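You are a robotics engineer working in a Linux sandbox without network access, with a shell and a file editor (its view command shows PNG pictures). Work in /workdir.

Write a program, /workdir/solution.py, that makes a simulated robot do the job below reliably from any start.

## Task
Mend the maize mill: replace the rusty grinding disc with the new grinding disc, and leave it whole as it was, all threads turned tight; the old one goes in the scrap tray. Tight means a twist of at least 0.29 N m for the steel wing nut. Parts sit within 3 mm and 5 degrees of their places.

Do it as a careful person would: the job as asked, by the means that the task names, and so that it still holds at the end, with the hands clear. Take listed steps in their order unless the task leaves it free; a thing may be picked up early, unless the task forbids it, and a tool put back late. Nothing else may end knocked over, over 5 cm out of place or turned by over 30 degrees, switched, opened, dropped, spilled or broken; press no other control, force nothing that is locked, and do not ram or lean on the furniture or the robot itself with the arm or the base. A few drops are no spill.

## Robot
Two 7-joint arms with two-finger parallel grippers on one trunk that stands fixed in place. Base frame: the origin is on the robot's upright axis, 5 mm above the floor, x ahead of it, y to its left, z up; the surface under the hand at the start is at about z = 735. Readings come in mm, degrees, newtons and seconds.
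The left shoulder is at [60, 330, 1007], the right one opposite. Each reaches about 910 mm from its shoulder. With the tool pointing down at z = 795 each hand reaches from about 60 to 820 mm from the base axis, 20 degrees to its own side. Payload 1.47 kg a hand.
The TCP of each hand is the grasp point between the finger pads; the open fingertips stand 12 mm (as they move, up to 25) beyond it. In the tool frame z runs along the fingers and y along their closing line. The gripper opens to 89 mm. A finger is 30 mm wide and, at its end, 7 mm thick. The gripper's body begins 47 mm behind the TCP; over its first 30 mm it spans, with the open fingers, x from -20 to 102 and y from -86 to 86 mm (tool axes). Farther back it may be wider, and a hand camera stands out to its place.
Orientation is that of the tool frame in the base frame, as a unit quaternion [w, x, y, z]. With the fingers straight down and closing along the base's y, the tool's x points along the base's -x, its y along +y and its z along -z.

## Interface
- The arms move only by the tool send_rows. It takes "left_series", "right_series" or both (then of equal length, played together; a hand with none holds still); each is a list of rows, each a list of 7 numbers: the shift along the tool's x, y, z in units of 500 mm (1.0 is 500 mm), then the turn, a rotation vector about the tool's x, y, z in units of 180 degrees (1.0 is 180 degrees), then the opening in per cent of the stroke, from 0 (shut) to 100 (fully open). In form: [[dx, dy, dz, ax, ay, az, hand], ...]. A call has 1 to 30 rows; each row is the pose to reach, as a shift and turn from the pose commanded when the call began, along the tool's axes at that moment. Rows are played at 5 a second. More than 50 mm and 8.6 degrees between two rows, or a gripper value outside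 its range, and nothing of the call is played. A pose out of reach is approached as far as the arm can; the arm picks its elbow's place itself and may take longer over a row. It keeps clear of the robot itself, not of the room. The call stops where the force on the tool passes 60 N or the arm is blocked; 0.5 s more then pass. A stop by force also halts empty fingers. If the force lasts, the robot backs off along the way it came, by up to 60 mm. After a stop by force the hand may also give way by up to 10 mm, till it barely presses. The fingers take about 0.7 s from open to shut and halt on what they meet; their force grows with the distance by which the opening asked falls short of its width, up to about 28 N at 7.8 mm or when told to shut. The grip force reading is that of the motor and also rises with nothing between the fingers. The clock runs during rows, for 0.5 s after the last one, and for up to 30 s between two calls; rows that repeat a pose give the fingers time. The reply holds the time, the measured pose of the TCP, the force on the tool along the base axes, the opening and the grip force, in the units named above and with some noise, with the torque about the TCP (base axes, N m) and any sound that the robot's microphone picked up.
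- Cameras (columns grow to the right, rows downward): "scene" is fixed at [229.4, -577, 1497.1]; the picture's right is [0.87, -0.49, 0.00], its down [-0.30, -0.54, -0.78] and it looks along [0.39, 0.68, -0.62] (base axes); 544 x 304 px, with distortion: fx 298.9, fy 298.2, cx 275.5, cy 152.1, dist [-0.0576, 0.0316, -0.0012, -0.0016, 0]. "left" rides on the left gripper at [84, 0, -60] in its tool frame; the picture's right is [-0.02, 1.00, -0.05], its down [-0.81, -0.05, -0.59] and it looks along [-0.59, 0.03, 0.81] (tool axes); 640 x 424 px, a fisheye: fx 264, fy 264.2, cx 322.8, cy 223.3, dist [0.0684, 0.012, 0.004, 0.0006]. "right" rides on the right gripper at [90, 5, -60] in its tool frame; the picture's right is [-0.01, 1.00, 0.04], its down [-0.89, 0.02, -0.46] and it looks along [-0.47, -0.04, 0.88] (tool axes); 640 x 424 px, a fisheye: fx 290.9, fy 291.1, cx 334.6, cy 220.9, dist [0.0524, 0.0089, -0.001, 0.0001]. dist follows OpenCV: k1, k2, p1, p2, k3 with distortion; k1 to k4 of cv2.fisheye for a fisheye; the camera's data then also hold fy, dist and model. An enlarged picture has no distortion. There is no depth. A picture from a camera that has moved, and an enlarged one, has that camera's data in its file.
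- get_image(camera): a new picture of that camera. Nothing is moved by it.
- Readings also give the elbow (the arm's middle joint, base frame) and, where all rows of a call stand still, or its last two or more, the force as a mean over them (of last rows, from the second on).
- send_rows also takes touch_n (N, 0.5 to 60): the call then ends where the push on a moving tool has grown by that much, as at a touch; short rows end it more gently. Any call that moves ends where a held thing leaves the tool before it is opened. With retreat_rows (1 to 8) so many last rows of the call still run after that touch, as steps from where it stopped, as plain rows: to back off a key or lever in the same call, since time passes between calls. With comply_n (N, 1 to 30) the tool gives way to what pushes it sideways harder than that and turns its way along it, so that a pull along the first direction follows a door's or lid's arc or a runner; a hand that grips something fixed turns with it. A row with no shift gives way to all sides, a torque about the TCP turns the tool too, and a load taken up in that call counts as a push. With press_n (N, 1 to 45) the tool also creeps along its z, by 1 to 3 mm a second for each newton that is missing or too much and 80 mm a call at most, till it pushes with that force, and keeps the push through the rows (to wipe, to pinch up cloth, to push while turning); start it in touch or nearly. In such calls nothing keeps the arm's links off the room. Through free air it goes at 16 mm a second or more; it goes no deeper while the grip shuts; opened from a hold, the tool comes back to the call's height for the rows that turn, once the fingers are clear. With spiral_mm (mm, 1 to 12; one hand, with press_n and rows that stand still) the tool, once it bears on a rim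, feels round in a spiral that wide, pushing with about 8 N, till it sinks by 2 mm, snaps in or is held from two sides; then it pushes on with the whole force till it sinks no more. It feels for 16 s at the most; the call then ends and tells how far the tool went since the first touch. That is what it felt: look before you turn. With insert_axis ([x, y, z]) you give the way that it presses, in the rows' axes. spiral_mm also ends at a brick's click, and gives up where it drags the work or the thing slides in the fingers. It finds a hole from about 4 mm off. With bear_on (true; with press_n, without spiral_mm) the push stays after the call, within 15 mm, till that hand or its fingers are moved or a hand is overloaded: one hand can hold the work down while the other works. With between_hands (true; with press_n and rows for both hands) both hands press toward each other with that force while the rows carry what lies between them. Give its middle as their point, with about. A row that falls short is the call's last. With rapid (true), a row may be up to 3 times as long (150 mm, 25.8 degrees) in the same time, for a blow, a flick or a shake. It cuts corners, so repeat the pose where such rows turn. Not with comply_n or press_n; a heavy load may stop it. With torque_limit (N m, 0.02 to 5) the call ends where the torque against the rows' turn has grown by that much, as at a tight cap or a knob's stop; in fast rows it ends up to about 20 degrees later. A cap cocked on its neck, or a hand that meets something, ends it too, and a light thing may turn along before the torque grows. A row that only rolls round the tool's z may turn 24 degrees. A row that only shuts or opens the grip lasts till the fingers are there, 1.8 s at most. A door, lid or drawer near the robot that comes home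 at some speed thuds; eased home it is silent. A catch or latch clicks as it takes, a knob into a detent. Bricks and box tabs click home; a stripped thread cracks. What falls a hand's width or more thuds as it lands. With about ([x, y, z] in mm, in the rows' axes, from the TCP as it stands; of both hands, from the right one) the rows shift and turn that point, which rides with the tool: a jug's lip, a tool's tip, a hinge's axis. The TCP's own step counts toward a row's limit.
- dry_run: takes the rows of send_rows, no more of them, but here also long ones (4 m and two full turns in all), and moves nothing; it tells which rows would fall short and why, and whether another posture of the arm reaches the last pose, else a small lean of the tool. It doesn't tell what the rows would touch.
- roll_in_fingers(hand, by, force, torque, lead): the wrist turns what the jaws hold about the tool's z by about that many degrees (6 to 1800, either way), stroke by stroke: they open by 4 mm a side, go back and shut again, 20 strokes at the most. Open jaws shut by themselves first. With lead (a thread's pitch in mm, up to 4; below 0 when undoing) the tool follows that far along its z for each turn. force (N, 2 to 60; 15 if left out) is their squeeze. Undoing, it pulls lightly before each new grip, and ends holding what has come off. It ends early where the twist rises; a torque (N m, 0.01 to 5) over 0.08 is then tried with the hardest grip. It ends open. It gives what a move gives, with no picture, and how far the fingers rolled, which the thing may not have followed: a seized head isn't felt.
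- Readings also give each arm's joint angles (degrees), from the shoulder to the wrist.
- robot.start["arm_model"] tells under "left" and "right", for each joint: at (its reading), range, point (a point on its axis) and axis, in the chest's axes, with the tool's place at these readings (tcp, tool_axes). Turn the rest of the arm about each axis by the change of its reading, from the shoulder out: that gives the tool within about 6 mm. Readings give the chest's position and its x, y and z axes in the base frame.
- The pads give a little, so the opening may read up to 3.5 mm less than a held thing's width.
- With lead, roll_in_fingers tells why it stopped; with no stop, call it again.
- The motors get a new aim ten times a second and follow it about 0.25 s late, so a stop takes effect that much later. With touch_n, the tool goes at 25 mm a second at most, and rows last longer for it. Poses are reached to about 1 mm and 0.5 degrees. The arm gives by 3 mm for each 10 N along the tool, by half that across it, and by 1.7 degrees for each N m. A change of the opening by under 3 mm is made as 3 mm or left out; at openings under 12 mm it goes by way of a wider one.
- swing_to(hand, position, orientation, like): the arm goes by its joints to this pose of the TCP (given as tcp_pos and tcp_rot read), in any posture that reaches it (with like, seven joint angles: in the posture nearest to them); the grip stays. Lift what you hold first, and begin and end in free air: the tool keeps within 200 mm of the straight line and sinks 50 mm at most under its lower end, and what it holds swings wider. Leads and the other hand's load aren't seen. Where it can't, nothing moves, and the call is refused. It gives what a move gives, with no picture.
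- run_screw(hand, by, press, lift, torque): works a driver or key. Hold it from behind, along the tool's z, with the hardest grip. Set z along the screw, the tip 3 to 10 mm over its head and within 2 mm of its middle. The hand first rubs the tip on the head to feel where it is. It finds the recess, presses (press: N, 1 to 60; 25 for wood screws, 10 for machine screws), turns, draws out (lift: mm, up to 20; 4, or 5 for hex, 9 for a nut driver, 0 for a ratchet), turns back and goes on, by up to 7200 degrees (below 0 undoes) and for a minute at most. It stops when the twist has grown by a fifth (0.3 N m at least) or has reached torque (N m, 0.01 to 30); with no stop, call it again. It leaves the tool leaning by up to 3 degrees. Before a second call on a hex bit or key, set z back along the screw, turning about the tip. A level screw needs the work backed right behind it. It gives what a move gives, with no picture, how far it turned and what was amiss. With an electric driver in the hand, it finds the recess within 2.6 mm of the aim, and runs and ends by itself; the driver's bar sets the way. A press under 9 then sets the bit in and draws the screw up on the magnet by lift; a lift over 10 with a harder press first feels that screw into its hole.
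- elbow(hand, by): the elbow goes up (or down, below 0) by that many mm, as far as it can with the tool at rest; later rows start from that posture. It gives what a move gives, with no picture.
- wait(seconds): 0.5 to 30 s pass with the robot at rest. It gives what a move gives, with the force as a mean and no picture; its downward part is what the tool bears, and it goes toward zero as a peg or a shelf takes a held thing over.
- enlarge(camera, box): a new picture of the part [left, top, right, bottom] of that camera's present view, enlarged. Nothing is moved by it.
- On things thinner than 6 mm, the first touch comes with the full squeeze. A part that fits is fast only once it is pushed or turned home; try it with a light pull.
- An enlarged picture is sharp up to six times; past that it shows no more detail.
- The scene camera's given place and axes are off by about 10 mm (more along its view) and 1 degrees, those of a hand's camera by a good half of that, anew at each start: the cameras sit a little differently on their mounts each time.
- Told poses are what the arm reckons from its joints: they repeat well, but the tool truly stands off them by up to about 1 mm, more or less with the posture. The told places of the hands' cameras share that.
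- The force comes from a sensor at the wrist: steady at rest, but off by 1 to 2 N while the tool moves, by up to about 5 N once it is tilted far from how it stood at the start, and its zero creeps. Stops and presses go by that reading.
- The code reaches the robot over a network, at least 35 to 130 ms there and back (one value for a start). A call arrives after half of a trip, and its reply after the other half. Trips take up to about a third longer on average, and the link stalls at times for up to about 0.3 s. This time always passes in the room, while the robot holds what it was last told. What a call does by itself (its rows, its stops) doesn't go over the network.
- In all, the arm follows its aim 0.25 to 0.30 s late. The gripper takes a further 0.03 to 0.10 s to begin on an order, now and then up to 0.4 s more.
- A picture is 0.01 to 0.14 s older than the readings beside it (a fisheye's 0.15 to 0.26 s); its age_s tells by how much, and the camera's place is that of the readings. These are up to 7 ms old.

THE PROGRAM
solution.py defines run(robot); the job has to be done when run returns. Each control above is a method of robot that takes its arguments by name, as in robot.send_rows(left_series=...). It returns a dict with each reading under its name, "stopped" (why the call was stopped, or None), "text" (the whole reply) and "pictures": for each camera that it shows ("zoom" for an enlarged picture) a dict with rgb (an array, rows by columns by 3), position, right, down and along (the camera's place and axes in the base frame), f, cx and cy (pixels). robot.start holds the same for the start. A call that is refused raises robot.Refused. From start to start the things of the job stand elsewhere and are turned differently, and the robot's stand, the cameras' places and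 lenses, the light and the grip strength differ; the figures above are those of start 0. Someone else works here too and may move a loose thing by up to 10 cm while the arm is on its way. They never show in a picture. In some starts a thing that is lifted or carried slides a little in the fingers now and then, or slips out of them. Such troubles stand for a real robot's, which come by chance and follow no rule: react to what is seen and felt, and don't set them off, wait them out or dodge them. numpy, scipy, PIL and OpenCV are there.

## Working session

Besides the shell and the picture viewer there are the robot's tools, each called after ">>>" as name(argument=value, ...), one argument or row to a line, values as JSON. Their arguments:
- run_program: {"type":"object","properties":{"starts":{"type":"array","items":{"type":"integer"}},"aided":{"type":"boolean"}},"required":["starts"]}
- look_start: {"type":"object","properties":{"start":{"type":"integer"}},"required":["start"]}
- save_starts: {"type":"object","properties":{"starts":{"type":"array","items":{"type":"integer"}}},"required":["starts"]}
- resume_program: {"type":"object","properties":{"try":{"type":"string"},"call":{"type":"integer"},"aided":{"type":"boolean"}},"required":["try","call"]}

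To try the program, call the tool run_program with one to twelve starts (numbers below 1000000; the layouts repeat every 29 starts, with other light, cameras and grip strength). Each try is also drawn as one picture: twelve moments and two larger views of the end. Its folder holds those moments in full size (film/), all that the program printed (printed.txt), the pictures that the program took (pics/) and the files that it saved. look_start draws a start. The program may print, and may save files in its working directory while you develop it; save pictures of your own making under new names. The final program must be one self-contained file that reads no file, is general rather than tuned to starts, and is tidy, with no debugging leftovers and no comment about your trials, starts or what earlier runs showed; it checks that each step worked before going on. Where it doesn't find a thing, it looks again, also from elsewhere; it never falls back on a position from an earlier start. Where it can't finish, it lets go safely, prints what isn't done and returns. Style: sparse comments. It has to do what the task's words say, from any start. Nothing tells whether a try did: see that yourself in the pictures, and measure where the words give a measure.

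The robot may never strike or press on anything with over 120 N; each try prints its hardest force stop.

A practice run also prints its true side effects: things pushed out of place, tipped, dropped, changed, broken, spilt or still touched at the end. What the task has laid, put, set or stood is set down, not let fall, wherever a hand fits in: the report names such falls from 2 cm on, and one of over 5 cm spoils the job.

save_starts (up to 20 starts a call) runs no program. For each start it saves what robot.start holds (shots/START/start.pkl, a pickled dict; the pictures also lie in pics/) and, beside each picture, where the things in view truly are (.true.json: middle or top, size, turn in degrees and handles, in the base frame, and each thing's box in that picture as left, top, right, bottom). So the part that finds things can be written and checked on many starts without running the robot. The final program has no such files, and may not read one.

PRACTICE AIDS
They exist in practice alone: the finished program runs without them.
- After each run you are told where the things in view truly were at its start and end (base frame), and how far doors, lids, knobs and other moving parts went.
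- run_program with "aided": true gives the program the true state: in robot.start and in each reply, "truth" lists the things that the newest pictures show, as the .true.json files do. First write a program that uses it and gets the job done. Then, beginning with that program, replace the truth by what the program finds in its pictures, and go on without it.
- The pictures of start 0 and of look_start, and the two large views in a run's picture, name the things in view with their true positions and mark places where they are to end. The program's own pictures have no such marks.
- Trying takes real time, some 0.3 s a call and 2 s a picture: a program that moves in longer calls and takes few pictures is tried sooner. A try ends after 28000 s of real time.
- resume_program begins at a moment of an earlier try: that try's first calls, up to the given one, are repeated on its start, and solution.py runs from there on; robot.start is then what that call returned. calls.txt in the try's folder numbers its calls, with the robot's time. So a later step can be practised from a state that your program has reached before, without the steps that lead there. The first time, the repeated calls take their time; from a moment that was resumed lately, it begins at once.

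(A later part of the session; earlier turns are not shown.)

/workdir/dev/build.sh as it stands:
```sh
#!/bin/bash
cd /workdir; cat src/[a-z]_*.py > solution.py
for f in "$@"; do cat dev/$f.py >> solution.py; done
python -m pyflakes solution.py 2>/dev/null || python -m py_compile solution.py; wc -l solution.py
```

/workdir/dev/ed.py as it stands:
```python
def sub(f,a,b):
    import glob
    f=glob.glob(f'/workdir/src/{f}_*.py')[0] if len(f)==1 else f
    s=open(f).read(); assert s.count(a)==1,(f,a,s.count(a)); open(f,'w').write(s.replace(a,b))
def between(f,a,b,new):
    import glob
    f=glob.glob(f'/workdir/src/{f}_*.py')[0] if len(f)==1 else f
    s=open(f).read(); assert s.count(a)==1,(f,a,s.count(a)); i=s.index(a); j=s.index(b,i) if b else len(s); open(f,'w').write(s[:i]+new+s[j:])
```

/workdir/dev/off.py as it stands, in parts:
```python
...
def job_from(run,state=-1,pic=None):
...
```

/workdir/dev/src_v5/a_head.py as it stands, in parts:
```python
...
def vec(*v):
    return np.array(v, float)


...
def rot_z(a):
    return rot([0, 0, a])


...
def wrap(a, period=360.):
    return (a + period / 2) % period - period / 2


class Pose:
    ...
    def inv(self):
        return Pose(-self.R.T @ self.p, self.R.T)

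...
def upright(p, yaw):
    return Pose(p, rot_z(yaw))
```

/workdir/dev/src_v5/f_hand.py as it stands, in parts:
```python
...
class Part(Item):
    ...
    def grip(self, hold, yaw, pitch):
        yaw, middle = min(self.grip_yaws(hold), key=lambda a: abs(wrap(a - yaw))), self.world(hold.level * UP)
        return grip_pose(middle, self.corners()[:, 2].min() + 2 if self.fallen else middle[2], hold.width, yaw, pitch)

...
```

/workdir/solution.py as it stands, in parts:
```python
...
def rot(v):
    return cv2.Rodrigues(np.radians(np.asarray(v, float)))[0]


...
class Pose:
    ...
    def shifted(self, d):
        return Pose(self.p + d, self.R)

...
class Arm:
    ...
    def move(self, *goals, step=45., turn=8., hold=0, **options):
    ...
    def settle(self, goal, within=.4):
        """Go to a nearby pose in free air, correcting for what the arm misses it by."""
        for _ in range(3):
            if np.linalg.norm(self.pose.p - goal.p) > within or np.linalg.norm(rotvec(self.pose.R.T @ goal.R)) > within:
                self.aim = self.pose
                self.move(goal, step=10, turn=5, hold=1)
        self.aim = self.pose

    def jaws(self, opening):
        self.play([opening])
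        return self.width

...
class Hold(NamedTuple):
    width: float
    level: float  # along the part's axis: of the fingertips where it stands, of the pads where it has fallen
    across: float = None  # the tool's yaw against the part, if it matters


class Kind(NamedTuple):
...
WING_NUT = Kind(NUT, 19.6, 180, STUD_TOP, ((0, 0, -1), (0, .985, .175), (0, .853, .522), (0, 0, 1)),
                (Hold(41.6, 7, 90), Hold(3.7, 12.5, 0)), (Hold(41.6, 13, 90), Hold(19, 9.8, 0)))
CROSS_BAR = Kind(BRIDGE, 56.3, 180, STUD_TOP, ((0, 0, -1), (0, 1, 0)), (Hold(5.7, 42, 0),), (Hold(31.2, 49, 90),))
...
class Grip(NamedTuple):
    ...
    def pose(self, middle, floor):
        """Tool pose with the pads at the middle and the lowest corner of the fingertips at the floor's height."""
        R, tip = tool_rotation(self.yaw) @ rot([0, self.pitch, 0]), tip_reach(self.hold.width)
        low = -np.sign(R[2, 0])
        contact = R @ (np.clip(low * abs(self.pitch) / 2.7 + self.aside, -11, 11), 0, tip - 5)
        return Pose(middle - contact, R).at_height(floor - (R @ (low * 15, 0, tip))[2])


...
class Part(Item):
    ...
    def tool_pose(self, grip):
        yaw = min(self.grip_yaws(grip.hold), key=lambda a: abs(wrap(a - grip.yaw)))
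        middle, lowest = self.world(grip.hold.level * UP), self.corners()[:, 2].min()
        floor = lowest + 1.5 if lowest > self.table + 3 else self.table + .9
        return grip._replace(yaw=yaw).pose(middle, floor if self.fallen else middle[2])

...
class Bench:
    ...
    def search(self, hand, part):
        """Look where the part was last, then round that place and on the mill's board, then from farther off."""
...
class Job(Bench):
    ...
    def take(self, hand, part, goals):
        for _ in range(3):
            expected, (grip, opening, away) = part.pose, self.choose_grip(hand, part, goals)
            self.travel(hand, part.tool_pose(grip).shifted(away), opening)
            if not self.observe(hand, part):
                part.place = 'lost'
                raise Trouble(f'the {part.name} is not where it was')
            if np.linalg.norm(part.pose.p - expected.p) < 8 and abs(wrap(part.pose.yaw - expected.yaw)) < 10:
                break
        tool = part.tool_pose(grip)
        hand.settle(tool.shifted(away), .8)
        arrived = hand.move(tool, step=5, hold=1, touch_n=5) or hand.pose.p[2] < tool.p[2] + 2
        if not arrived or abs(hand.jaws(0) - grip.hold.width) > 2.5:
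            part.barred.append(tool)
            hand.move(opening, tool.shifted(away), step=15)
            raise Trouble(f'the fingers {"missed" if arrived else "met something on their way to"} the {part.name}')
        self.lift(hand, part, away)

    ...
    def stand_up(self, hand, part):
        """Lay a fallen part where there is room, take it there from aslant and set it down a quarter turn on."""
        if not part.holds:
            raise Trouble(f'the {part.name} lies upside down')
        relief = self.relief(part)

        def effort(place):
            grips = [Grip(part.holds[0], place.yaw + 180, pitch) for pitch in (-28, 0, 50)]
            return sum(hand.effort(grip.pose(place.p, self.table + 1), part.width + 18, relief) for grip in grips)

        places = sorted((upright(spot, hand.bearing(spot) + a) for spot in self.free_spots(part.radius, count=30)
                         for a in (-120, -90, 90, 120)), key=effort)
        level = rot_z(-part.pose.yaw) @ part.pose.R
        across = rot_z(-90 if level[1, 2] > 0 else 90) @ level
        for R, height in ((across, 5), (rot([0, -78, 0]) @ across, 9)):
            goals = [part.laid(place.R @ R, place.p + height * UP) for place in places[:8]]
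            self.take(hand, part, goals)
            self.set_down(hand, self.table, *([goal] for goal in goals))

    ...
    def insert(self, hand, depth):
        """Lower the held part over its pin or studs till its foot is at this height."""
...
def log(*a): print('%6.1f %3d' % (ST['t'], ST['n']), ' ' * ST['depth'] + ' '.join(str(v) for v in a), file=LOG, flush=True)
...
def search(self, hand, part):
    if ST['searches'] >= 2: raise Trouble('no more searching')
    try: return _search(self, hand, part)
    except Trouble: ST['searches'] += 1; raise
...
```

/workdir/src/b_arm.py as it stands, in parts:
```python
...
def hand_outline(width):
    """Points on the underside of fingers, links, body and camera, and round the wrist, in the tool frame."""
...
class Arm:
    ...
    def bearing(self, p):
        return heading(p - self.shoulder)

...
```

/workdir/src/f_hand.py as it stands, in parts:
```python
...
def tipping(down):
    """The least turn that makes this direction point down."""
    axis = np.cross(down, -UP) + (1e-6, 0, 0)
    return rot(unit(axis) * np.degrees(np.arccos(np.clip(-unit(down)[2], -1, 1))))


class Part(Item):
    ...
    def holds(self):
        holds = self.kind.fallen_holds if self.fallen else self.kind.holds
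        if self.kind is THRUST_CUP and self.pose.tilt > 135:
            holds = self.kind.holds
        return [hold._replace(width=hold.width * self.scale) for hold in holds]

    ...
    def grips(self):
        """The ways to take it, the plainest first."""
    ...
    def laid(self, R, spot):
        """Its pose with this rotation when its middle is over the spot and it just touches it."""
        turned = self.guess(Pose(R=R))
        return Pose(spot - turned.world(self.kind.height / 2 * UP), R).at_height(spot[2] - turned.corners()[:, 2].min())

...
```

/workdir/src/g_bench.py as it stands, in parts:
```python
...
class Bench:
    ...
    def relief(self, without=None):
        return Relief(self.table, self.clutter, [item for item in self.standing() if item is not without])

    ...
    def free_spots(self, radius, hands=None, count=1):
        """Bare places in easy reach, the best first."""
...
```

```bash
cd /workdir && python - <<'E'
import sys; sys.path.insert(0,'dev')
from ed import *
sub('f','''    across: float = None  # the tool's yaw against the part, if it matters
''','''    across: float = None  # the tool's yaw against the part, if it matters
    edgewise: float = 11  # how far toward the lower edge of a pitched pad the part may sit
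''')
sub('f','Hold(3.7, 12.5, 0)), (Hold(41.6, 13, 90), Hold(19, 9.8, 0)))','Hold(3.7, 12.5, 0, 0)), (Hold(41.6, 13, 90), Hold(19, 9.8, 0, 0)))')
sub('f','''        contact = R @ (np.clip(low * abs(self.pitch) / 2.7 + self.aside, -11, 11), 0, tip - 5)
''','''        x = np.clip(low * min(abs(self.pitch) / 2.7, self.hold.edgewise) + self.aside, -11, 11)
''')
sub('f','return Pose(middle - contact, R).at_height','return Pose(middle - R @ (x, 0, tip - 5), R).at_height')
sub('i','''        tool = part.tool_pose(grip)
        hand.settle(tool.shifted(away), .8)
        arrived = hand.move(tool, step=5, hold=1, touch_n=5) or hand.pose.p[2] < tool.p[2] + 2
        if not arrived or abs(hand.jaws(0) - grip.hold.width) > 2.5:
''','''        tool, leeway = part.tool_pose(grip), 2 * len(part.barred) * part.fallen
        hand.settle(tool.shifted(away), .8)
        arrived = hand.move(tool, step=5, hold=1, touch_n=5) or hand.pose.p[2] < tool.p[2] + 2 + leeway
        if not arrived or abs(hand.jaws(0) - grip.hold.width) > 2.5 + leeway:
''')
sub('i','(rot([0, -78, 0]) @ across, 9)','(rot([0, -78, 0]) @ across, 12)')
E
dev/build.sh; awk 'length>120' solution.py; cd dev; (timeout 400 python t42.py 3 100 > a.txt &  timeout 400 python t42.py 4 100 > b.txt; wait); cat a.txt b.txt | cut -c1-200
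```

```text
1866 solution.py
033_start146 13 near [413.  60.] [-236.   45.] 180 take(0,0 h0) put(t180 h0) the near wing nut is out of reach 0s
033_start146 0 near [620. 180.] [-29. 166.] 180 take(0,0 h0) put(t180 h0) the near wing nut is out of reach 0s
033_start146 0 near [499.  11.] [-150.   -4.] 180 take(7,0 h0) put(t180 h0) the near wing nut is out of reach 0s
033_start147 6 near [383. 291.] [-197.   81.] 180 take(0,0 h0) put(t180 h0) the near wing nut is out of reach 0s
033_start144 5 near [468.  66.] [-158.   93.] 180 take(0,0 h0) put(t180 h0) take(49,0 h13) put(t100 h0) take(0,0 h0) put(t100 h0) take(42,0 h0) put(t0 h0) hits 0s
033_start151 10 cup [334. 180.] [-307.  111.] 180 take(0,0 h0) put(t180 h0) take(49,0 h0) put(t90 h0) take(0,0 h0) put(t90 h0) take(-28,0 h0) the brass cup cannot be put in place as it is held 3s
033_start140 5 cup [704. -10.] [133. -13.] 180 take(28,0 h4) put(t180 h0) take(42,0 h0) put(t90 h0) take(0,0 h0) put(t90 h0) take(49,0 h0) put(t0 h0) hits 3s
033_start146 2 near [400. 212.] [-249.  198.] 180 take(0,0 h0) put(t180 h0) the near wing nut is out of reach 0s
033_start142 0 near [711. 165.] [93. 35.] 121 take(21,0 h52) put(t121 h0) take(42,0 h0) put(t0 h0) hits 0s
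033_start144 1 bridge [710. 175.] [ 84. 202.] 90 take(0,0 h44) put(t90 h0) take(28,0 h0) put(t0 h0) hits 0s
033_start140 2 near [462.  -8.] [-108.  -11.] 180 take(-21,0 h0) put(t180 h0) take(49,0 h5) put(t100 h0) take(0,0 h0) put(t100 h0) take(42,0 h0) put(t0 h0) hits 0s
033_start141 10 near [480.  77.] [-154.   28.] 180 take(0,0 h0) put(t180 h0) take(49,0 h1) put(t100 h0) take(0,0 h0) put(t100 h0) take(42,0 h0) put(t0 h0) hits 0s
033_start145 0 near [668. 225.] [ 12. 143.] 180 take(0,0 h0) put(t180 h0) the near wing nut is out of reach 0s
033_start143 6 near [712. -94.] [  94. -169.] 121 the near wing nut is out of reach 0s
033_start140 2 near [450. 139.] [-121.  136.] 180 take(0,0 h0) put(t180 h0) take(49,0 h5) put(t100 h0) take(0,0 h0) put(t100 h0) take(42,0 h0) put(t0 h0) hits 0s
033_start145 0 near [515. 191.] [-141.  109.] 180 take(0,0 h0) put(t180 h0) the near wing nut is out of reach 0s
Counter({'ok': 64, 'the near wing nut is out of reach': 8, 'hits': 7, 'the brass cup cannot be put in place as it is held': 1})
033_start145 0 near [372.  58.] [-284.  -24.] 180 take(0,0 h0) put(t180 h0) the near wing nut is out of reach 0s
033_start141 1 near [520.  75.] [-113.   25.] 180 take(-14,0 h0) put(t180 h0) the near wing nut is out of reach 0s
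033_start144 4 near [463. 109.] [-163.  137.] 180 take(0,0 h0) put(t180 h0) take(49,0 h13) put(t100 h0) take(0,0 h0) put(t100 h0) take(42,0 h0) put(t0 h0) hits 0s
033_start147 6 near [354. 365.] [-225.  155.] 180 take(-7,0 h0) put(t180 h0) the near wing nut is out of reach 0s
033_start151 10 bridge [654. 313.] [ 14. 244.] 90 take(14,16 h36) put(t90 h0) take(35,0 h0) put(t0 h0) hits 0s
033_start144 8 near [687.  87.] [ 61. 114.] 121 take(14,0 h1) put(t121 h0) take(42,0 h0) put(t0 h0) hits 0s
033_start146 7 near [428. -70.] [-221.  -85.] 180 take(0,0 h0) put(t180 h0) take(49,0 h18) put(t100 h0) take(0,0 h0) put(t100 h0) take(42,0 h0) put(t0 h0) hits 0s
033_start144 8 near [441.  41.] [-185.   69.] 180 take(0,0 h0) put(t180 h0) take(49,0 h13) put(t100 h0) take(0,0 h0) put(t100 h0) take(42,0 h0) put(t0 h0) hits 0s
033_start140 4 bridge [718.  13.] [148.  10.] 90 the bridge is out of reach 0s
033_start146 0 near [ 432. -154.] [-218. -168.] 180 take(0,0 h0) put(t180 h0) the near wing nut is out of reach 0s
033_start151 0 near [427. -14.] [-213.  -83.] 180 take(0,0 h0) put(t180 h0) the near wing nut is out of reach 0s
033_start149 6 near [555. 124.] [-87.  32.] 180 take(-14,0 h0) put(t180 h0) take(49,0 h12) put(t100 h0) take(0,0 h0) put(t100 h0) take(42,0 h0) put(t0 h0) hits 0s
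033_start148 8 cup [ 719. -114.] [  83. -124.] 90 the brass cup is out of reach 0s
033_start150 0 near [369. -35.] [-283. -144.] 180 take(0,0 h0) put(t180 h0) the near wing nut is out of reach 0s
Counter({'ok': 68, 'the near wing nut is out of reach': 6, 'hits': 6, 'the bridge is out of reach': 1, 'the brass cup is out of reach': 1})
```

```bash
cd /workdir/dev && cat > t43.py <<'E'
from off import *
j=job_from('033_start146',0); h=j.left; part=j.nuts[0]; part.place='table'
spot=j.free_spots(25)[0]
for rest in ((0,0,1),(0,.985,.175)):
  place=upright(spot,h.bearing(spot)+90); part.pose=part.laid(tipping(vec(*rest)),spot)
  level = rot_z(-part.pose.yaw) @ part.pose.R; across = rot_z(-90 if level[1, 2] > 0 else 90) @ level
  part.pose=part.laid(place.R@across,spot); goal=part.laid(place.R@rot([0,-78,0])@across,spot); rel=j.relief(part)
  for g in part.grips():
    if g.hold==part.holds[0] and not g.aside:
        t=part.tool_pose(g); t2=goal*part.pose.inv()*t
        if t2.tilt<110: continue
        def low(t):
            p=t(hand_outline(60)); far=np.linalg.norm(p-t.p,axis=1)>65; return (p[~far,2].min()-j.table).round(1),(p[far,2].min()-j.table).round(1)
        print(round(wrap(g.yaw-place.yaw)),g.pitch,*low(t),'->',round(180-t2.tilt),*low(t2))
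  print()
E
python t43.py
```

```text
-180 -14 3.6 47.8 -> 64 -11.8 -3.2
0 14 3.6 68.1 -> 64 -11.8 -62.1
-180 -21 3.5 34.8 -> 57 -13.0 9.4
0 21 3.5 64.9 -> 57 -13.0 -50.7
-180 -28 3.3 21.4 -> 50 -13.7 22.1
0 28 3.3 60.8 -> 50 -13.7 -38.3
-180 -35 3.1 7.6 -> 43 -12.2 33.9
0 35 3.1 55.8 -> 43 -12.2 -23.3
-180 -42 2.9 -6.3 -> 36 -9.9 42.0
0 42 2.9 49.9 -> 36 -9.9 -7.4
-180 -49 2.7 -20.1 -> 29 -7.4 49.4
0 49 2.7 40.3 -> 29 -7.4 8.7

-180 -14 3.6 47.8 -> 64 -3.3 5.3
0 14 3.6 68.1 -> 64 -3.3 -53.6
-180 -21 3.5 34.8 -> 57 -4.5 17.9
0 21 3.5 64.9 -> 57 -4.5 -42.2
-180 -28 3.3 21.4 -> 50 -5.2 30.6
0 28 3.3 60.8 -> 50 -5.2 -29.8
-180 -35 3.1 7.6 -> 43 -3.7 42.5
0 35 3.1 55.8 -> 43 -3.7 -14.8
-180 -42 2.9 -6.3 -> 36 -1.4 50.5
0 42 2.9 49.9 -> 36 -1.4 1.1
-180 -49 2.7 -20.1 -> 29 1.1 58.0
0 49 2.7 40.3 -> 29 1.1 17.2
```

```bash
cd /workdir && python - <<'E'
import sys; sys.path.insert(0,'dev')
from ed import *
sub('i','@ across, 12)','@ across, 15)')
E
dev/build.sh; cd dev; (timeout 400 python t42.py 3 100 > a.txt &  timeout 400 python t42.py 4 100 > b.txt; wait); cat a.txt b.txt | cut -c1-200
```

```text
1866 solution.py
033_start140 5 cup [704. -10.] [133. -13.] 180 take(28,0 h4) put(t180 h0) take(42,0 h0) put(t90 h0) take(0,0 h0) put(t90 h0) take(42,0 h0) put(t0 h4) hits 3s
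033_start142 0 near [711. 165.] [93. 35.] 121 take(21,0 h52) put(t121 h0) take(42,0 h0) put(t0 h0) hits 0s
033_start144 1 bridge [710. 175.] [ 84. 202.] 90 take(0,0 h44) put(t90 h0) take(28,0 h0) put(t0 h0) hits 0s
033_start143 6 near [712. -94.] [  94. -169.] 121 the near wing nut is out of reach 0s
Counter({'ok': 76, 'hits': 3, 'the near wing nut is out of reach': 1})
033_start151 10 bridge [654. 313.] [ 14. 244.] 90 take(14,16 h36) put(t90 h0) take(35,0 h0) put(t0 h0) hits 0s
033_start144 8 near [687.  87.] [ 61. 114.] 121 take(14,0 h1) put(t121 h0) take(42,0 h0) put(t0 h0) hits 0s
033_start140 4 bridge [718.  13.] [148.  10.] 90 the bridge is out of reach 0s
033_start148 8 cup [ 719. -114.] [  83. -124.] 90 the brass cup is out of reach 0s
Counter({'ok': 78, 'hits': 2, 'the bridge is out of reach': 1, 'the brass cup is out of reach': 1})
```

```bash
cd /workdir && dev/build.sh && awk 'length>120' solution.py; grep -n "development\|truth\|open(" solution.py; cp solution.py dev/solution_v5.py; rm -rf dev/src_v5; cp -r src dev/src_v5
```

```text
1866 solution.py
```

>>> run_program(
  starts=[430,431,432,433,434,435,436,437,438,439,440,441],
)

```text
start 430: the program ran to its end; ended at 1082 s after 568 calls; force stops 0; side effects: none; picture: runs/037_start430/film.png
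truly, at the start (base frame, mm): new grinding disc middle [501.0, 194.0, 744.0], turned -115.0 degrees; brass thrust cup middle [570.0, 2.0, 879.0], turned -89.0 degrees; mill bridge middle [570.0, 2.0, 906.0], turned -89.0 degrees; steel wing nut middle [500.0, 1.0, 909.0], turned -89.0 degrees; steel wing nut middle [640.0, 3.0, 909.0], turned -89.0 degrees; rusty grinding disc middle [570.0, 2.0, 859.0], turned -89.0 degrees; scrap top [476.0, -266.0, 737.0], turned -111.0 degrees; scrap tray middle [476.0, -266.0, 746.0], turned -111.0 degrees
truly, at the end (base frame, mm): new grinding disc middle [571.0, 1.0, 859.0], turned -89.0 degrees; brass thrust cup middle [570.0, 1.0, 879.0], turned -89.0 degrees; mill bridge middle [571.0, 1.0, 905.0], turned -89.0 degrees; steel wing nut middle [500.0, 1.0, 909.0], turned -60.0 degrees; steel wing nut middle [640.0, 3.0, 909.0], turned -61.0 degrees; rusty grinding disc middle [477.0, -267.0, 748.0], turned -94.0 degrees; scrap top [476.0, -266.0, 737.0], turned -111.0 degrees
The near wing nut is tight at 0.45 N m.
The far wing nut is tight at 0.49 N m.
The near wing nut is tight at 0.47 N m.
The mill is mended.

start 431: the program ran to its end; ended at 1300 s after 652 calls; force stops 0; side effects: none; picture: runs/037_start431/film.png
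truly, at the start (base frame, mm): new grinding disc middle [542.0, 269.0, 758.0], turned 147.0 degrees; brass thrust cup middle [633.0, 49.0, 885.0], turned -92.0 degrees; mill bridge middle [633.0, 49.0, 910.0], turned -92.0 degrees; steel wing nut middle [568.0, 52.0, 914.0], turned -92.0 degrees; steel wing nut middle [699.0, 47.0, 916.0], turned -142.0 degrees; rusty grinding disc middle [633.0, 49.0, 866.0], turned -92.0 degrees; scrap top [577.0, -204.0, 752.0], turned -105.0 degrees
truly, at the end (base frame, mm): new grinding disc middle [634.0, 49.0, 866.0], turned 177.0 degrees; brass thrust cup middle [634.0, 49.0, 885.0], turned -94.0 degrees; mill bridge middle [633.0, 50.0, 910.0], turned -92.0 degrees; steel wing nut middle [568.0, 52.0, 913.0], turned -43.0 degrees; steel wing nut middle [699.0, 47.0, 913.0], turned -70.0 degrees; rusty grinding disc middle [579.0, -203.0, 762.0], turned -135.0 degrees; scrap top [577.0, -204.0, 752.0], turned -105.0 degrees; tin of peaches middle [424.0, -473.0, 807.0], turned 19.0 degrees
Trying again: the brass cup slipped out of the fingers.
Trying again: the brass cup is not where it was.
The near wing nut is tight at 0.47 N m.
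The far wing nut is tight at 0.52 N m.
The near wing nut is tight at 0.50 N m.
The mill is mended.

start 432: the program ran to its end; ended at 978 s after 528 calls; force stops 0; side effects: none; picture: runs/037_start432/film.png
truly, at the start (base frame, mm): new grinding disc middle [495.0, 218.0, 749.0], turned 162.0 degrees; brass thrust cup middle [618.0, 130.0, 876.0], turned -93.0 degrees; mill bridge middle [618.0, 130.0, 901.0], turned -93.0 degrees; steel wing nut middle [553.0, 134.0, 905.0], turned -93.0 degrees; steel wing nut middle [683.0, 126.0, 905.0], turned 39.0 degrees; rusty grinding disc middle [618.0, 130.0, 857.0], turned -93.0 degrees; scrap top [636.0, -190.0, 743.0], turned -96.0 degrees
truly, at the end (base frame, mm): new grinding disc middle [619.0, 130.0, 857.0], turned 87.0 degrees; brass thrust cup middle [619.0, 130.0, 876.0], turned -93.0 degrees; mill bridge middle [618.0, 130.0, 901.0], turned -93.0 degrees; steel wing nut middle [553.0, 134.0, 904.0], turned -94.0 degrees; steel wing nut middle [683.0, 126.0, 904.0], turned -93.0 degrees; rusty grinding disc middle [639.0, -188.0, 753.0], turned -140.0 degrees; scrap top [636.0, -190.0, 743.0], turned -96.0 degrees; toilet roll middle [484.0, 424.0, 786.0], turned -20.0 degrees
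The near wing nut is tight at 0.45 N m.
The far wing nut is tight at 0.48 N m.
The near wing nut is tight at 0.50 N m.
The mill is mended.

start 433: the program ran to its end; ended at 1034 s after 558 calls; force stops 0; side effects: none; picture: runs/037_start433/film.png
truly, at the start (base frame, mm): new grinding disc middle [478.0, 125.0, 746.0], turned 64.0 degrees; brass thrust cup middle [618.0, 75.0, 885.0], turned -91.0 degrees; mill bridge middle [618.0, 75.0, 912.0], turned -91.0 degrees; steel wing nut middle [547.0, 77.0, 916.0], turned -91.0 degrees; steel wing nut middle [690.0, 74.0, 916.0], turned -91.0 degrees; rusty grinding disc middle [618.0, 75.0, 864.0], turned -91.0 degrees; scrap top [493.0, -209.0, 738.0], turned -42.0 degrees; scrap tray middle [493.0, -209.0, 748.0], turned -42.0 degrees; bottle of bleach middle [595.0, 246.0, 864.0], turned -69.0 degrees
truly, at the end (base frame, mm): new grinding disc middle [619.0, 75.0, 864.0], turned 180.0 degrees; brass thrust cup middle [619.0, 75.0, 885.0], turned -122.0 degrees; mill bridge middle [619.0, 76.0, 912.0], turned -91.0 degrees; steel wing nut middle [547.0, 77.0, 916.0], turned 8.0 degrees; steel wing nut middle [690.0, 74.0, 916.0], turned 7.0 degrees; rusty grinding disc middle [494.0, -210.0, 750.0], turned -105.0 degrees; scrap top [493.0, -209.0, 738.0], turned -42.0 degrees
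Trying again: the brass cup is not where it was.
The near wing nut is tight at 0.59 N m.
The far wing nut is tight at 0.50 N m.
The near wing nut is tight at 0.49 N m.
The mill is mended.

start 434: the program ran to its end; ended at 1252 s after 626 calls; force stops 0; side effects: none; picture: runs/037_start434/film.png
truly, at the start (base frame, mm): new grinding disc middle [472.0, -119.0, 743.0], turned -79.0 degrees; brass thrust cup middle [626.0, -28.0, 872.0], turned -96.0 degrees; mill bridge middle [626.0, -28.0, 897.0], turned -96.0 degrees; steel wing nut middle [560.0, -20.0, 902.0], turned -1.0 degrees; steel wing nut middle [692.0, -35.0, 901.0], turned -96.0 degrees; rusty grinding disc middle [626.0, -28.0, 852.0], turned -96.0 degrees; scrap top [534.0, -360.0, 736.0], turned -63.0 degrees
truly, at the end (base frame, mm): new grinding disc middle [626.0, -28.0, 852.0], turned -97.0 degrees; brass thrust cup middle [626.0, -27.0, 872.0], turned -95.0 degrees; mill bridge middle [627.0, -28.0, 897.0], turned -96.0 degrees; steel wing nut middle [560.0, -20.0, 901.0], turned -61.0 degrees; steel wing nut middle [692.0, -35.0, 901.0], turned 121.0 degrees; rusty grinding disc middle [536.0, -360.0, 747.0], turned 160.0 degrees; scrap top [534.0, -360.0, 736.0], turned -63.0 degrees
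Trying again: the far wing nut slipped out of the fingers.
The near wing nut is tight at 0.46 N m.
The far wing nut is tight at 0.49 N m.
The near wing nut is tight at 0.47 N m.
The mill is mended.

start 435: the program ran to its end; ended at 1252 s after 612 calls; force stops 0; side effects: none; picture: runs/037_start435/film.png
truly, at the start (base frame, mm): new grinding disc middle [625.0, 311.0, 747.0], turned -102.0 degrees; brass thrust cup middle [656.0, 82.0, 887.0], turned -93.0 degrees; mill bridge middle [656.0, 82.0, 914.0], turned -93.0 degrees; steel wing nut middle [584.0, 87.0, 918.0], turned -93.0 degrees; steel wing nut middle [728.0, 78.0, 919.0], turned -158.0 degrees; rusty grinding disc middle [656.0, 82.0, 866.0], turned -93.0 degrees; scrap top [636.0, -217.0, 739.0], turned -96.0 degrees
truly, at the end (base frame, mm): new grinding disc middle [656.0, 82.0, 866.0], turned -94.0 degrees; brass thrust cup middle [657.0, 83.0, 887.0], turned -93.0 degrees; mill bridge middle [657.0, 83.0, 914.0], turned -93.0 degrees; steel wing nut middle [584.0, 87.0, 918.0], turned -101.0 degrees; steel wing nut middle [728.0, 78.0, 918.0], turned -129.0 degrees; rusty grinding disc middle [636.0, -219.0, 751.0], turned -65.0 degrees; scrap top [636.0, -217.0, 739.0], turned -96.0 degrees
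Trying again: the rusty disc is not where it was.
The near wing nut is tight at 0.48 N m.
The far wing nut is tight at 0.55 N m.
The near wing nut is tight at 0.53 N m.
The mill is mended.

start 436: the program ran to its end; ended at 1213 s after 605 calls; force stops 0; side effects: none; picture: runs/037_start436/film.png
truly, at the start (base frame, mm): new grinding disc middle [534.0, 101.0, 758.0], turned -101.0 degrees; brass thrust cup middle [649.0, 14.0, 890.0], turned -88.0 degrees; mill bridge middle [649.0, 14.0, 916.0], turned -88.0 degrees; steel wing nut middle [581.0, 12.0, 922.0], turned 70.0 degrees; steel wing nut middle [717.0, 16.0, 920.0], turned -88.0 degrees; rusty grinding disc middle [649.0, 14.0, 870.0], turned -88.0 degrees; scrap top [529.0, -307.0, 752.0], turned -74.0 degrees
truly, at the end (base frame, mm): new grinding disc middle [650.0, 14.0, 870.0], turned -179.0 degrees; brass thrust cup middle [649.0, 14.0, 890.0], turned -86.0 degrees; mill bridge middle [649.0, 14.0, 916.0], turned -88.0 degrees; steel wing nut middle [581.0, 12.0, 920.0], turned 7.0 degrees; steel wing nut middle [717.0, 16.0, 920.0], turned -170.0 degrees; rusty grinding disc middle [531.0, -306.0, 763.0], turned -179.0 degrees; scrap top [529.0, -307.0, 752.0], turned -74.0 degrees
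Trying again: the bridge slipped out of the fingers.
The near wing nut is tight at 0.47 N m.
The far wing nut is tight at 0.52 N m.
The near wing nut is tight at 0.47 N m.
The mill is mended.

start 437: the program ran to its end; ended at 1183 s after 626 calls; force stops 0; side effects: none; picture: runs/037_start437/film.png
truly, at the start (base frame, mm): new grinding disc middle [464.0, 495.0, 751.0], turned 23.0 degrees; brass thrust cup middle [579.0, 209.0, 877.0], turned -86.0 degrees; mill bridge middle [579.0, 209.0, 901.0], turned -86.0 degrees; steel wing nut middle [514.0, 204.0, 907.0], turned 109.0 degrees; steel wing nut middle [644.0, 214.0, 905.0], turned 60.0 degrees; rusty grinding disc middle [579.0, 209.0, 858.0], turned -86.0 degrees; scrap top [681.0, -72.0, 744.0], turned -74.0 degrees; jar of honey middle [601.0, 581.0, 792.0], turned 2.0 degrees
truly, at the end (base frame, mm): new grinding disc middle [578.0, 209.0, 858.0], turned 4.0 degrees; brass thrust cup middle [580.0, 209.0, 877.0], turned -49.0 degrees; mill bridge middle [580.0, 209.0, 901.0], turned -86.0 degrees; steel wing nut middle [514.0, 204.0, 905.0], turned -42.0 degrees; steel wing nut middle [644.0, 214.0, 905.0], turned -47.0 degrees; rusty grinding disc middle [683.0, -72.0, 755.0], turned -120.0 degrees; scrap top [681.0, -72.0, 744.0], turned -74.0 degrees; jar of honey middle [601.0, 581.0, 792.0], turned 2.0 degrees
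Trying again: the new disc is not where it was.
Trying again: the brass cup slipped out of the fingers.
The near wing nut is tight at 0.53 N m.
The far wing nut is tight at 0.49 N m.
The near wing nut is tight at 0.49 N m.
The mill is mended.

start 438: the program ran to its end; ended at 1452 s after 683 calls; force stops 0; side effects: none; picture: runs/037_start438/film.png
truly, at the start (base frame, mm): new grinding disc middle [737.0, 180.0, 754.0], turned 107.0 degrees; brass thrust cup middle [636.0, 11.0, 878.0], turned -96.0 degrees; mill bridge middle [636.0, 11.0, 902.0], turned -96.0 degrees; steel wing nut middle [573.0, 18.0, 906.0], turned -96.0 degrees; steel wing nut middle [700.0, 5.0, 906.0], turned -96.0 degrees; rusty grinding disc middle [636.0, 11.0, 859.0], turned -96.0 degrees; scrap top [604.0, -235.0, 748.0], turned -100.0 degrees
truly, at the end (base frame, mm): new grinding disc middle [636.0, 11.0, 859.0], turned 173.0 degrees; brass thrust cup middle [637.0, 11.0, 878.0], turned -96.0 degrees; mill bridge middle [637.0, 11.0, 902.0], turned -96.0 degrees; steel wing nut middle [573.0, 18.0, 906.0], turned 37.0 degrees; steel wing nut middle [700.0, 5.0, 906.0], turned 70.0 degrees; rusty grinding disc middle [606.0, -236.0, 758.0], turned -99.0 degrees; scrap top [604.0, -235.0, 748.0], turned -100.0 degrees
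Trying again: the far wing nut did not come off.
The near wing nut is tight at 0.48 N m.
The far wing nut is tight at 0.46 N m.
The near wing nut is tight at 0.51 N m.
The mill is mended.

start 439: the program ran to its end; ended at 1185 s after 605 calls; force stops 0; side effects: none; picture: runs/037_start439/film.png
truly, at the start (base frame, mm): new grinding disc middle [485.0, 67.0, 752.0], turned 50.0 degrees; brass thrust cup middle [642.0, 91.0, 882.0], turned -84.0 degrees; mill bridge middle [642.0, 91.0, 907.0], turned -84.0 degrees; steel wing nut middle [576.0, 83.0, 911.0], turned -84.0 degrees; steel wing nut middle [709.0, 98.0, 913.0], turned -174.0 degrees; rusty grinding disc middle [642.0, 91.0, 862.0], turned -84.0 degrees; scrap top [700.0, -177.0, 745.0], turned -66.0 degrees
truly, at the end (base frame, mm): new grinding disc middle [643.0, 91.0, 862.0], turned 96.0 degrees; brass thrust cup middle [643.0, 91.0, 882.0], turned -83.0 degrees; mill bridge middle [643.0, 91.0, 907.0], turned -83.0 degrees; steel wing nut middle [576.0, 83.0, 911.0], turned -52.0 degrees; steel wing nut middle [709.0, 98.0, 911.0], turned -52.0 degrees; rusty grinding disc middle [694.0, -177.0, 756.0], turned -170.0 degrees; scrap top [700.0, -177.0, 745.0], turned -66.0 degrees
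The near wing nut is tight at 0.50 N m.
The far wing nut is tight at 0.47 N m.
The near wing nut is tight at 0.47 N m.
The mill is mended.

start 440: the program ran to its end; ended at 1203 s after 613 calls; force stops 0; side effects: none; picture: runs/037_start440/film.png
truly, at the start (base frame, mm): new grinding disc middle [580.0, 335.0, 749.0], turned -42.0 degrees; brass thrust cup middle [653.0, 108.0, 878.0], turned -91.0 degrees; mill bridge middle [653.0, 108.0, 903.0], turned -91.0 degrees; steel wing nut middle [587.0, 109.0, 906.0], turned -91.0 degrees; steel wing nut middle [719.0, 106.0, 906.0], turned -91.0 degrees; rusty grinding disc middle [653.0, 108.0, 858.0], turned -91.0 degrees; scrap top [716.0, -231.0, 743.0], turned -60.0 degrees
truly, at the end (base frame, mm): new grinding disc middle [653.0, 107.0, 858.0], turned -1.0 degrees; brass thrust cup middle [653.0, 108.0, 878.0], turned -91.0 degrees; mill bridge middle [652.0, 107.0, 903.0], turned -91.0 degrees; steel wing nut middle [587.0, 109.0, 906.0], turned -20.0 degrees; steel wing nut middle [719.0, 106.0, 906.0], turned -53.0 degrees; rusty grinding disc middle [717.0, -232.0, 753.0], turned -165.0 degrees; scrap top [716.0, -231.0, 743.0], turned -60.0 degrees; jar of honey middle [530.0, 504.0, 791.0], turned -8.0 degrees
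Trying again: the fingers missed the new disc.
Trying again: the new disc is not where it was.
The near wing nut is tight at 0.52 N m.
The far wing nut is tight at 0.47 N m.
The near wing nut is tight at 0.46 N m.
The mill is mended.

start 441: the program ran to its end; ended at 1245 s after 628 calls; force stops 1, the hardest at 60 N; side effects: none; picture: runs/037_start441/film.png
truly, at the start (base frame, mm): new grinding disc middle [394.0, 127.0, 759.0], turned 134.0 degrees; brass thrust cup middle [641.0, 69.0, 885.0], turned -85.0 degrees; mill bridge middle [641.0, 69.0, 910.0], turned -85.0 degrees; steel wing nut middle [576.0, 63.0, 915.0], turned 107.0 degrees; steel wing nut middle [706.0, 74.0, 914.0], turned -147.0 degrees; rusty grinding disc middle [641.0, 69.0, 866.0], turned -85.0 degrees; scrap top [651.0, -250.0, 753.0], turned -71.0 degrees
truly, at the end (base frame, mm): new grinding disc middle [641.0, 68.0, 866.0], turned -175.0 degrees; brass thrust cup middle [641.0, 68.0, 885.0], turned -84.0 degrees; mill bridge middle [640.0, 68.0, 910.0], turned -85.0 degrees; steel wing nut middle [576.0, 63.0, 913.0], turned -111.0 degrees; steel wing nut middle [706.0, 74.0, 913.0], turned -110.0 degrees; rusty grinding disc middle [651.0, -253.0, 763.0], turned 171.0 degrees; scrap top [651.0, -250.0, 753.0], turned -71.0 degrees
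Trying again: the near wing nut is not where it was.
The near wing nut is tight at 0.46 N m.
The far wing nut is tight at 0.53 N m.
The near wing nut is tight at 0.51 N m.
The mill is mended.
```

```bash
cd /workdir/runs/037_start441 && ls; head -3 calls.txt; awk '{$1="";$2="";$3=""; print}' calls.txt | sort | uniq -c | sort -rn | cut -c1-200 | head -20; grep -n -B12 -A10 -i "60 N\|passed\|force" calls.txt | cut -c1-160 | head -60
```

```text
calls.txt
film
film.png
pics
printed.txt
solution.py
1 0.1 s get_image
2 2.1 s swing_to
3 3.1 s send_rows
    525    send_rows
     75    enlarge
     21    get_image
      6    swing_to
      1    elbow
```

View /workdir/runs/037_start441/film.png

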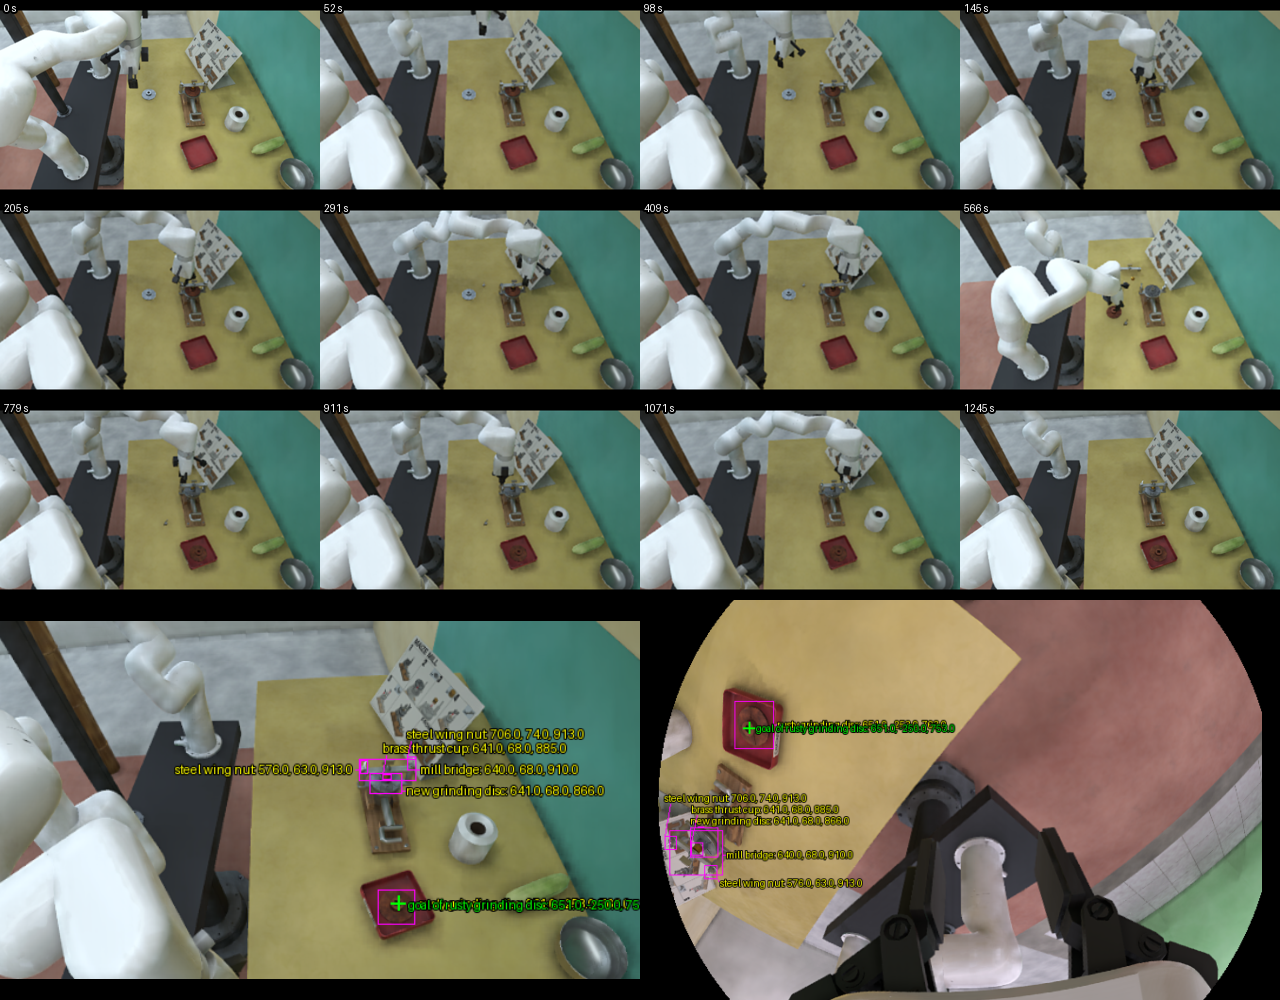

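```bash
cd /workdir && dev/build.sh log
```

```text
1959 solution.py
```

>>> run_program(
  starts=[441,438,440],
  aided=true,
)

```text
start 441: the program ran to its end; ended at 1390 s after 687 calls; force stops 0; side effects: none; picture: runs/038_start441/film.png
truly, at the start (base frame, mm): new grinding disc middle [394.0, 127.0, 759.0], turned 134.0 degrees; brass thrust cup middle [641.0, 69.0, 885.0], turned -85.0 degrees; mill bridge middle [641.0, 69.0, 910.0], turned -85.0 degrees; steel wing nut middle [576.0, 63.0, 915.0], turned 107.0 degrees; steel wing nut middle [706.0, 74.0, 914.0], turned -147.0 degrees; rusty grinding disc middle [641.0, 69.0, 866.0], turned -85.0 degrees; scrap top [651.0, -250.0, 753.0], turned -71.0 degrees; blue plastic beaker middle [547.0, 356.0, 796.0], turned 38.0 degrees
truly, at the end (base frame, mm): new grinding disc middle [641.0, 68.0, 866.0], turned -175.0 degrees; brass thrust cup middle [641.0, 68.0, 885.0], turned -81.0 degrees; mill bridge middle [641.0, 69.0, 910.0], turned -85.0 degrees; steel wing nut middle [576.0, 63.0, 913.0], turned -108.0 degrees; steel wing nut middle [706.0, 74.0, 913.0], turned -109.0 degrees; rusty grinding disc middle [655.0, -253.0, 763.0], turned -174.0 degrees; scrap top [651.0, -250.0, 753.0], turned -71.0 degrees
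Trying again: the near wing nut has shifted in the fingers.
Trying again: the near wing nut is not seen where it was put.
Trying again: the bridge slipped out of the fingers.
The near wing nut is tight at 0.54 N m.
The far wing nut is tight at 0.46 N m.
The near wing nut is tight at 0.46 N m.
The mill is mended.

start 438: the program ran to its end; ended at 1591 s after 747 calls; force stops 0; side effects: none; picture: runs/038_start438/film.png
truly, at the start (base frame, mm): new grinding disc middle [737.0, 180.0, 754.0], turned 107.0 degrees; brass thrust cup middle [636.0, 11.0, 878.0], turned -96.0 degrees; mill bridge middle [636.0, 11.0, 902.0], turned -96.0 degrees; steel wing nut middle [573.0, 18.0, 906.0], turned -96.0 degrees; steel wing nut middle [700.0, 5.0, 906.0], turned -96.0 degrees; rusty grinding disc middle [636.0, 11.0, 859.0], turned -96.0 degrees; scrap top [604.0, -235.0, 748.0], turned -100.0 degrees
truly, at the end (base frame, mm): new grinding disc middle [636.0, 11.0, 859.0], turned 173.0 degrees; brass thrust cup middle [636.0, 11.0, 878.0], turned -96.0 degrees; mill bridge middle [636.0, 11.0, 902.0], turned -97.0 degrees; steel wing nut middle [573.0, 18.0, 906.0], turned 38.0 degrees; steel wing nut middle [700.0, 5.0, 906.0], turned 67.0 degrees; rusty grinding disc middle [602.0, -235.0, 758.0], turned -115.0 degrees; scrap top [604.0, -235.0, 748.0], turned -100.0 degrees
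Trying again: the far wing nut did not come off.
Trying again: the rusty disc slipped out of the fingers.
Trying again: the rusty disc is not where it was.
The near wing nut is tight at 0.57 N m.
The far wing nut is tight at 0.51 N m.
The near wing nut is tight at 0.46 N m.
The mill is mended.

start 440: the program ran to its end; ended at 1151 s after 595 calls; force stops 0; side effects: none; picture: runs/038_start440/film.png
truly, at the start (base frame, mm): new grinding disc middle [580.0, 335.0, 749.0], turned -42.0 degrees; brass thrust cup middle [653.0, 108.0, 878.0], turned -91.0 degrees; mill bridge middle [653.0, 108.0, 903.0], turned -91.0 degrees; steel wing nut middle [587.0, 109.0, 906.0], turned -91.0 degrees; steel wing nut middle [719.0, 106.0, 906.0], turned -91.0 degrees; rusty grinding disc middle [653.0, 108.0, 858.0], turned -91.0 degrees; scrap top [716.0, -231.0, 743.0], turned -60.0 degrees
truly, at the end (base frame, mm): new grinding disc middle [653.0, 107.0, 858.0], turned -1.0 degrees; brass thrust cup middle [653.0, 108.0, 878.0], turned -91.0 degrees; mill bridge middle [653.0, 108.0, 903.0], turned -91.0 degrees; steel wing nut middle [587.0, 109.0, 906.0], turned -23.0 degrees; steel wing nut middle [719.0, 106.0, 906.0], turned -53.0 degrees; rusty grinding disc middle [717.0, -231.0, 753.0], turned -135.0 degrees; scrap top [716.0, -231.0, 743.0], turned -60.0 degrees; jar of honey middle [530.0, 504.0, 791.0], turned -8.0 degrees
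Trying again: the rusty disc slipped out of the fingers.
The near wing nut is tight at 0.49 N m.
The far wing nut is tight at 0.51 N m.
The near wing nut is tight at 0.49 N m.
The mill is mended.
```

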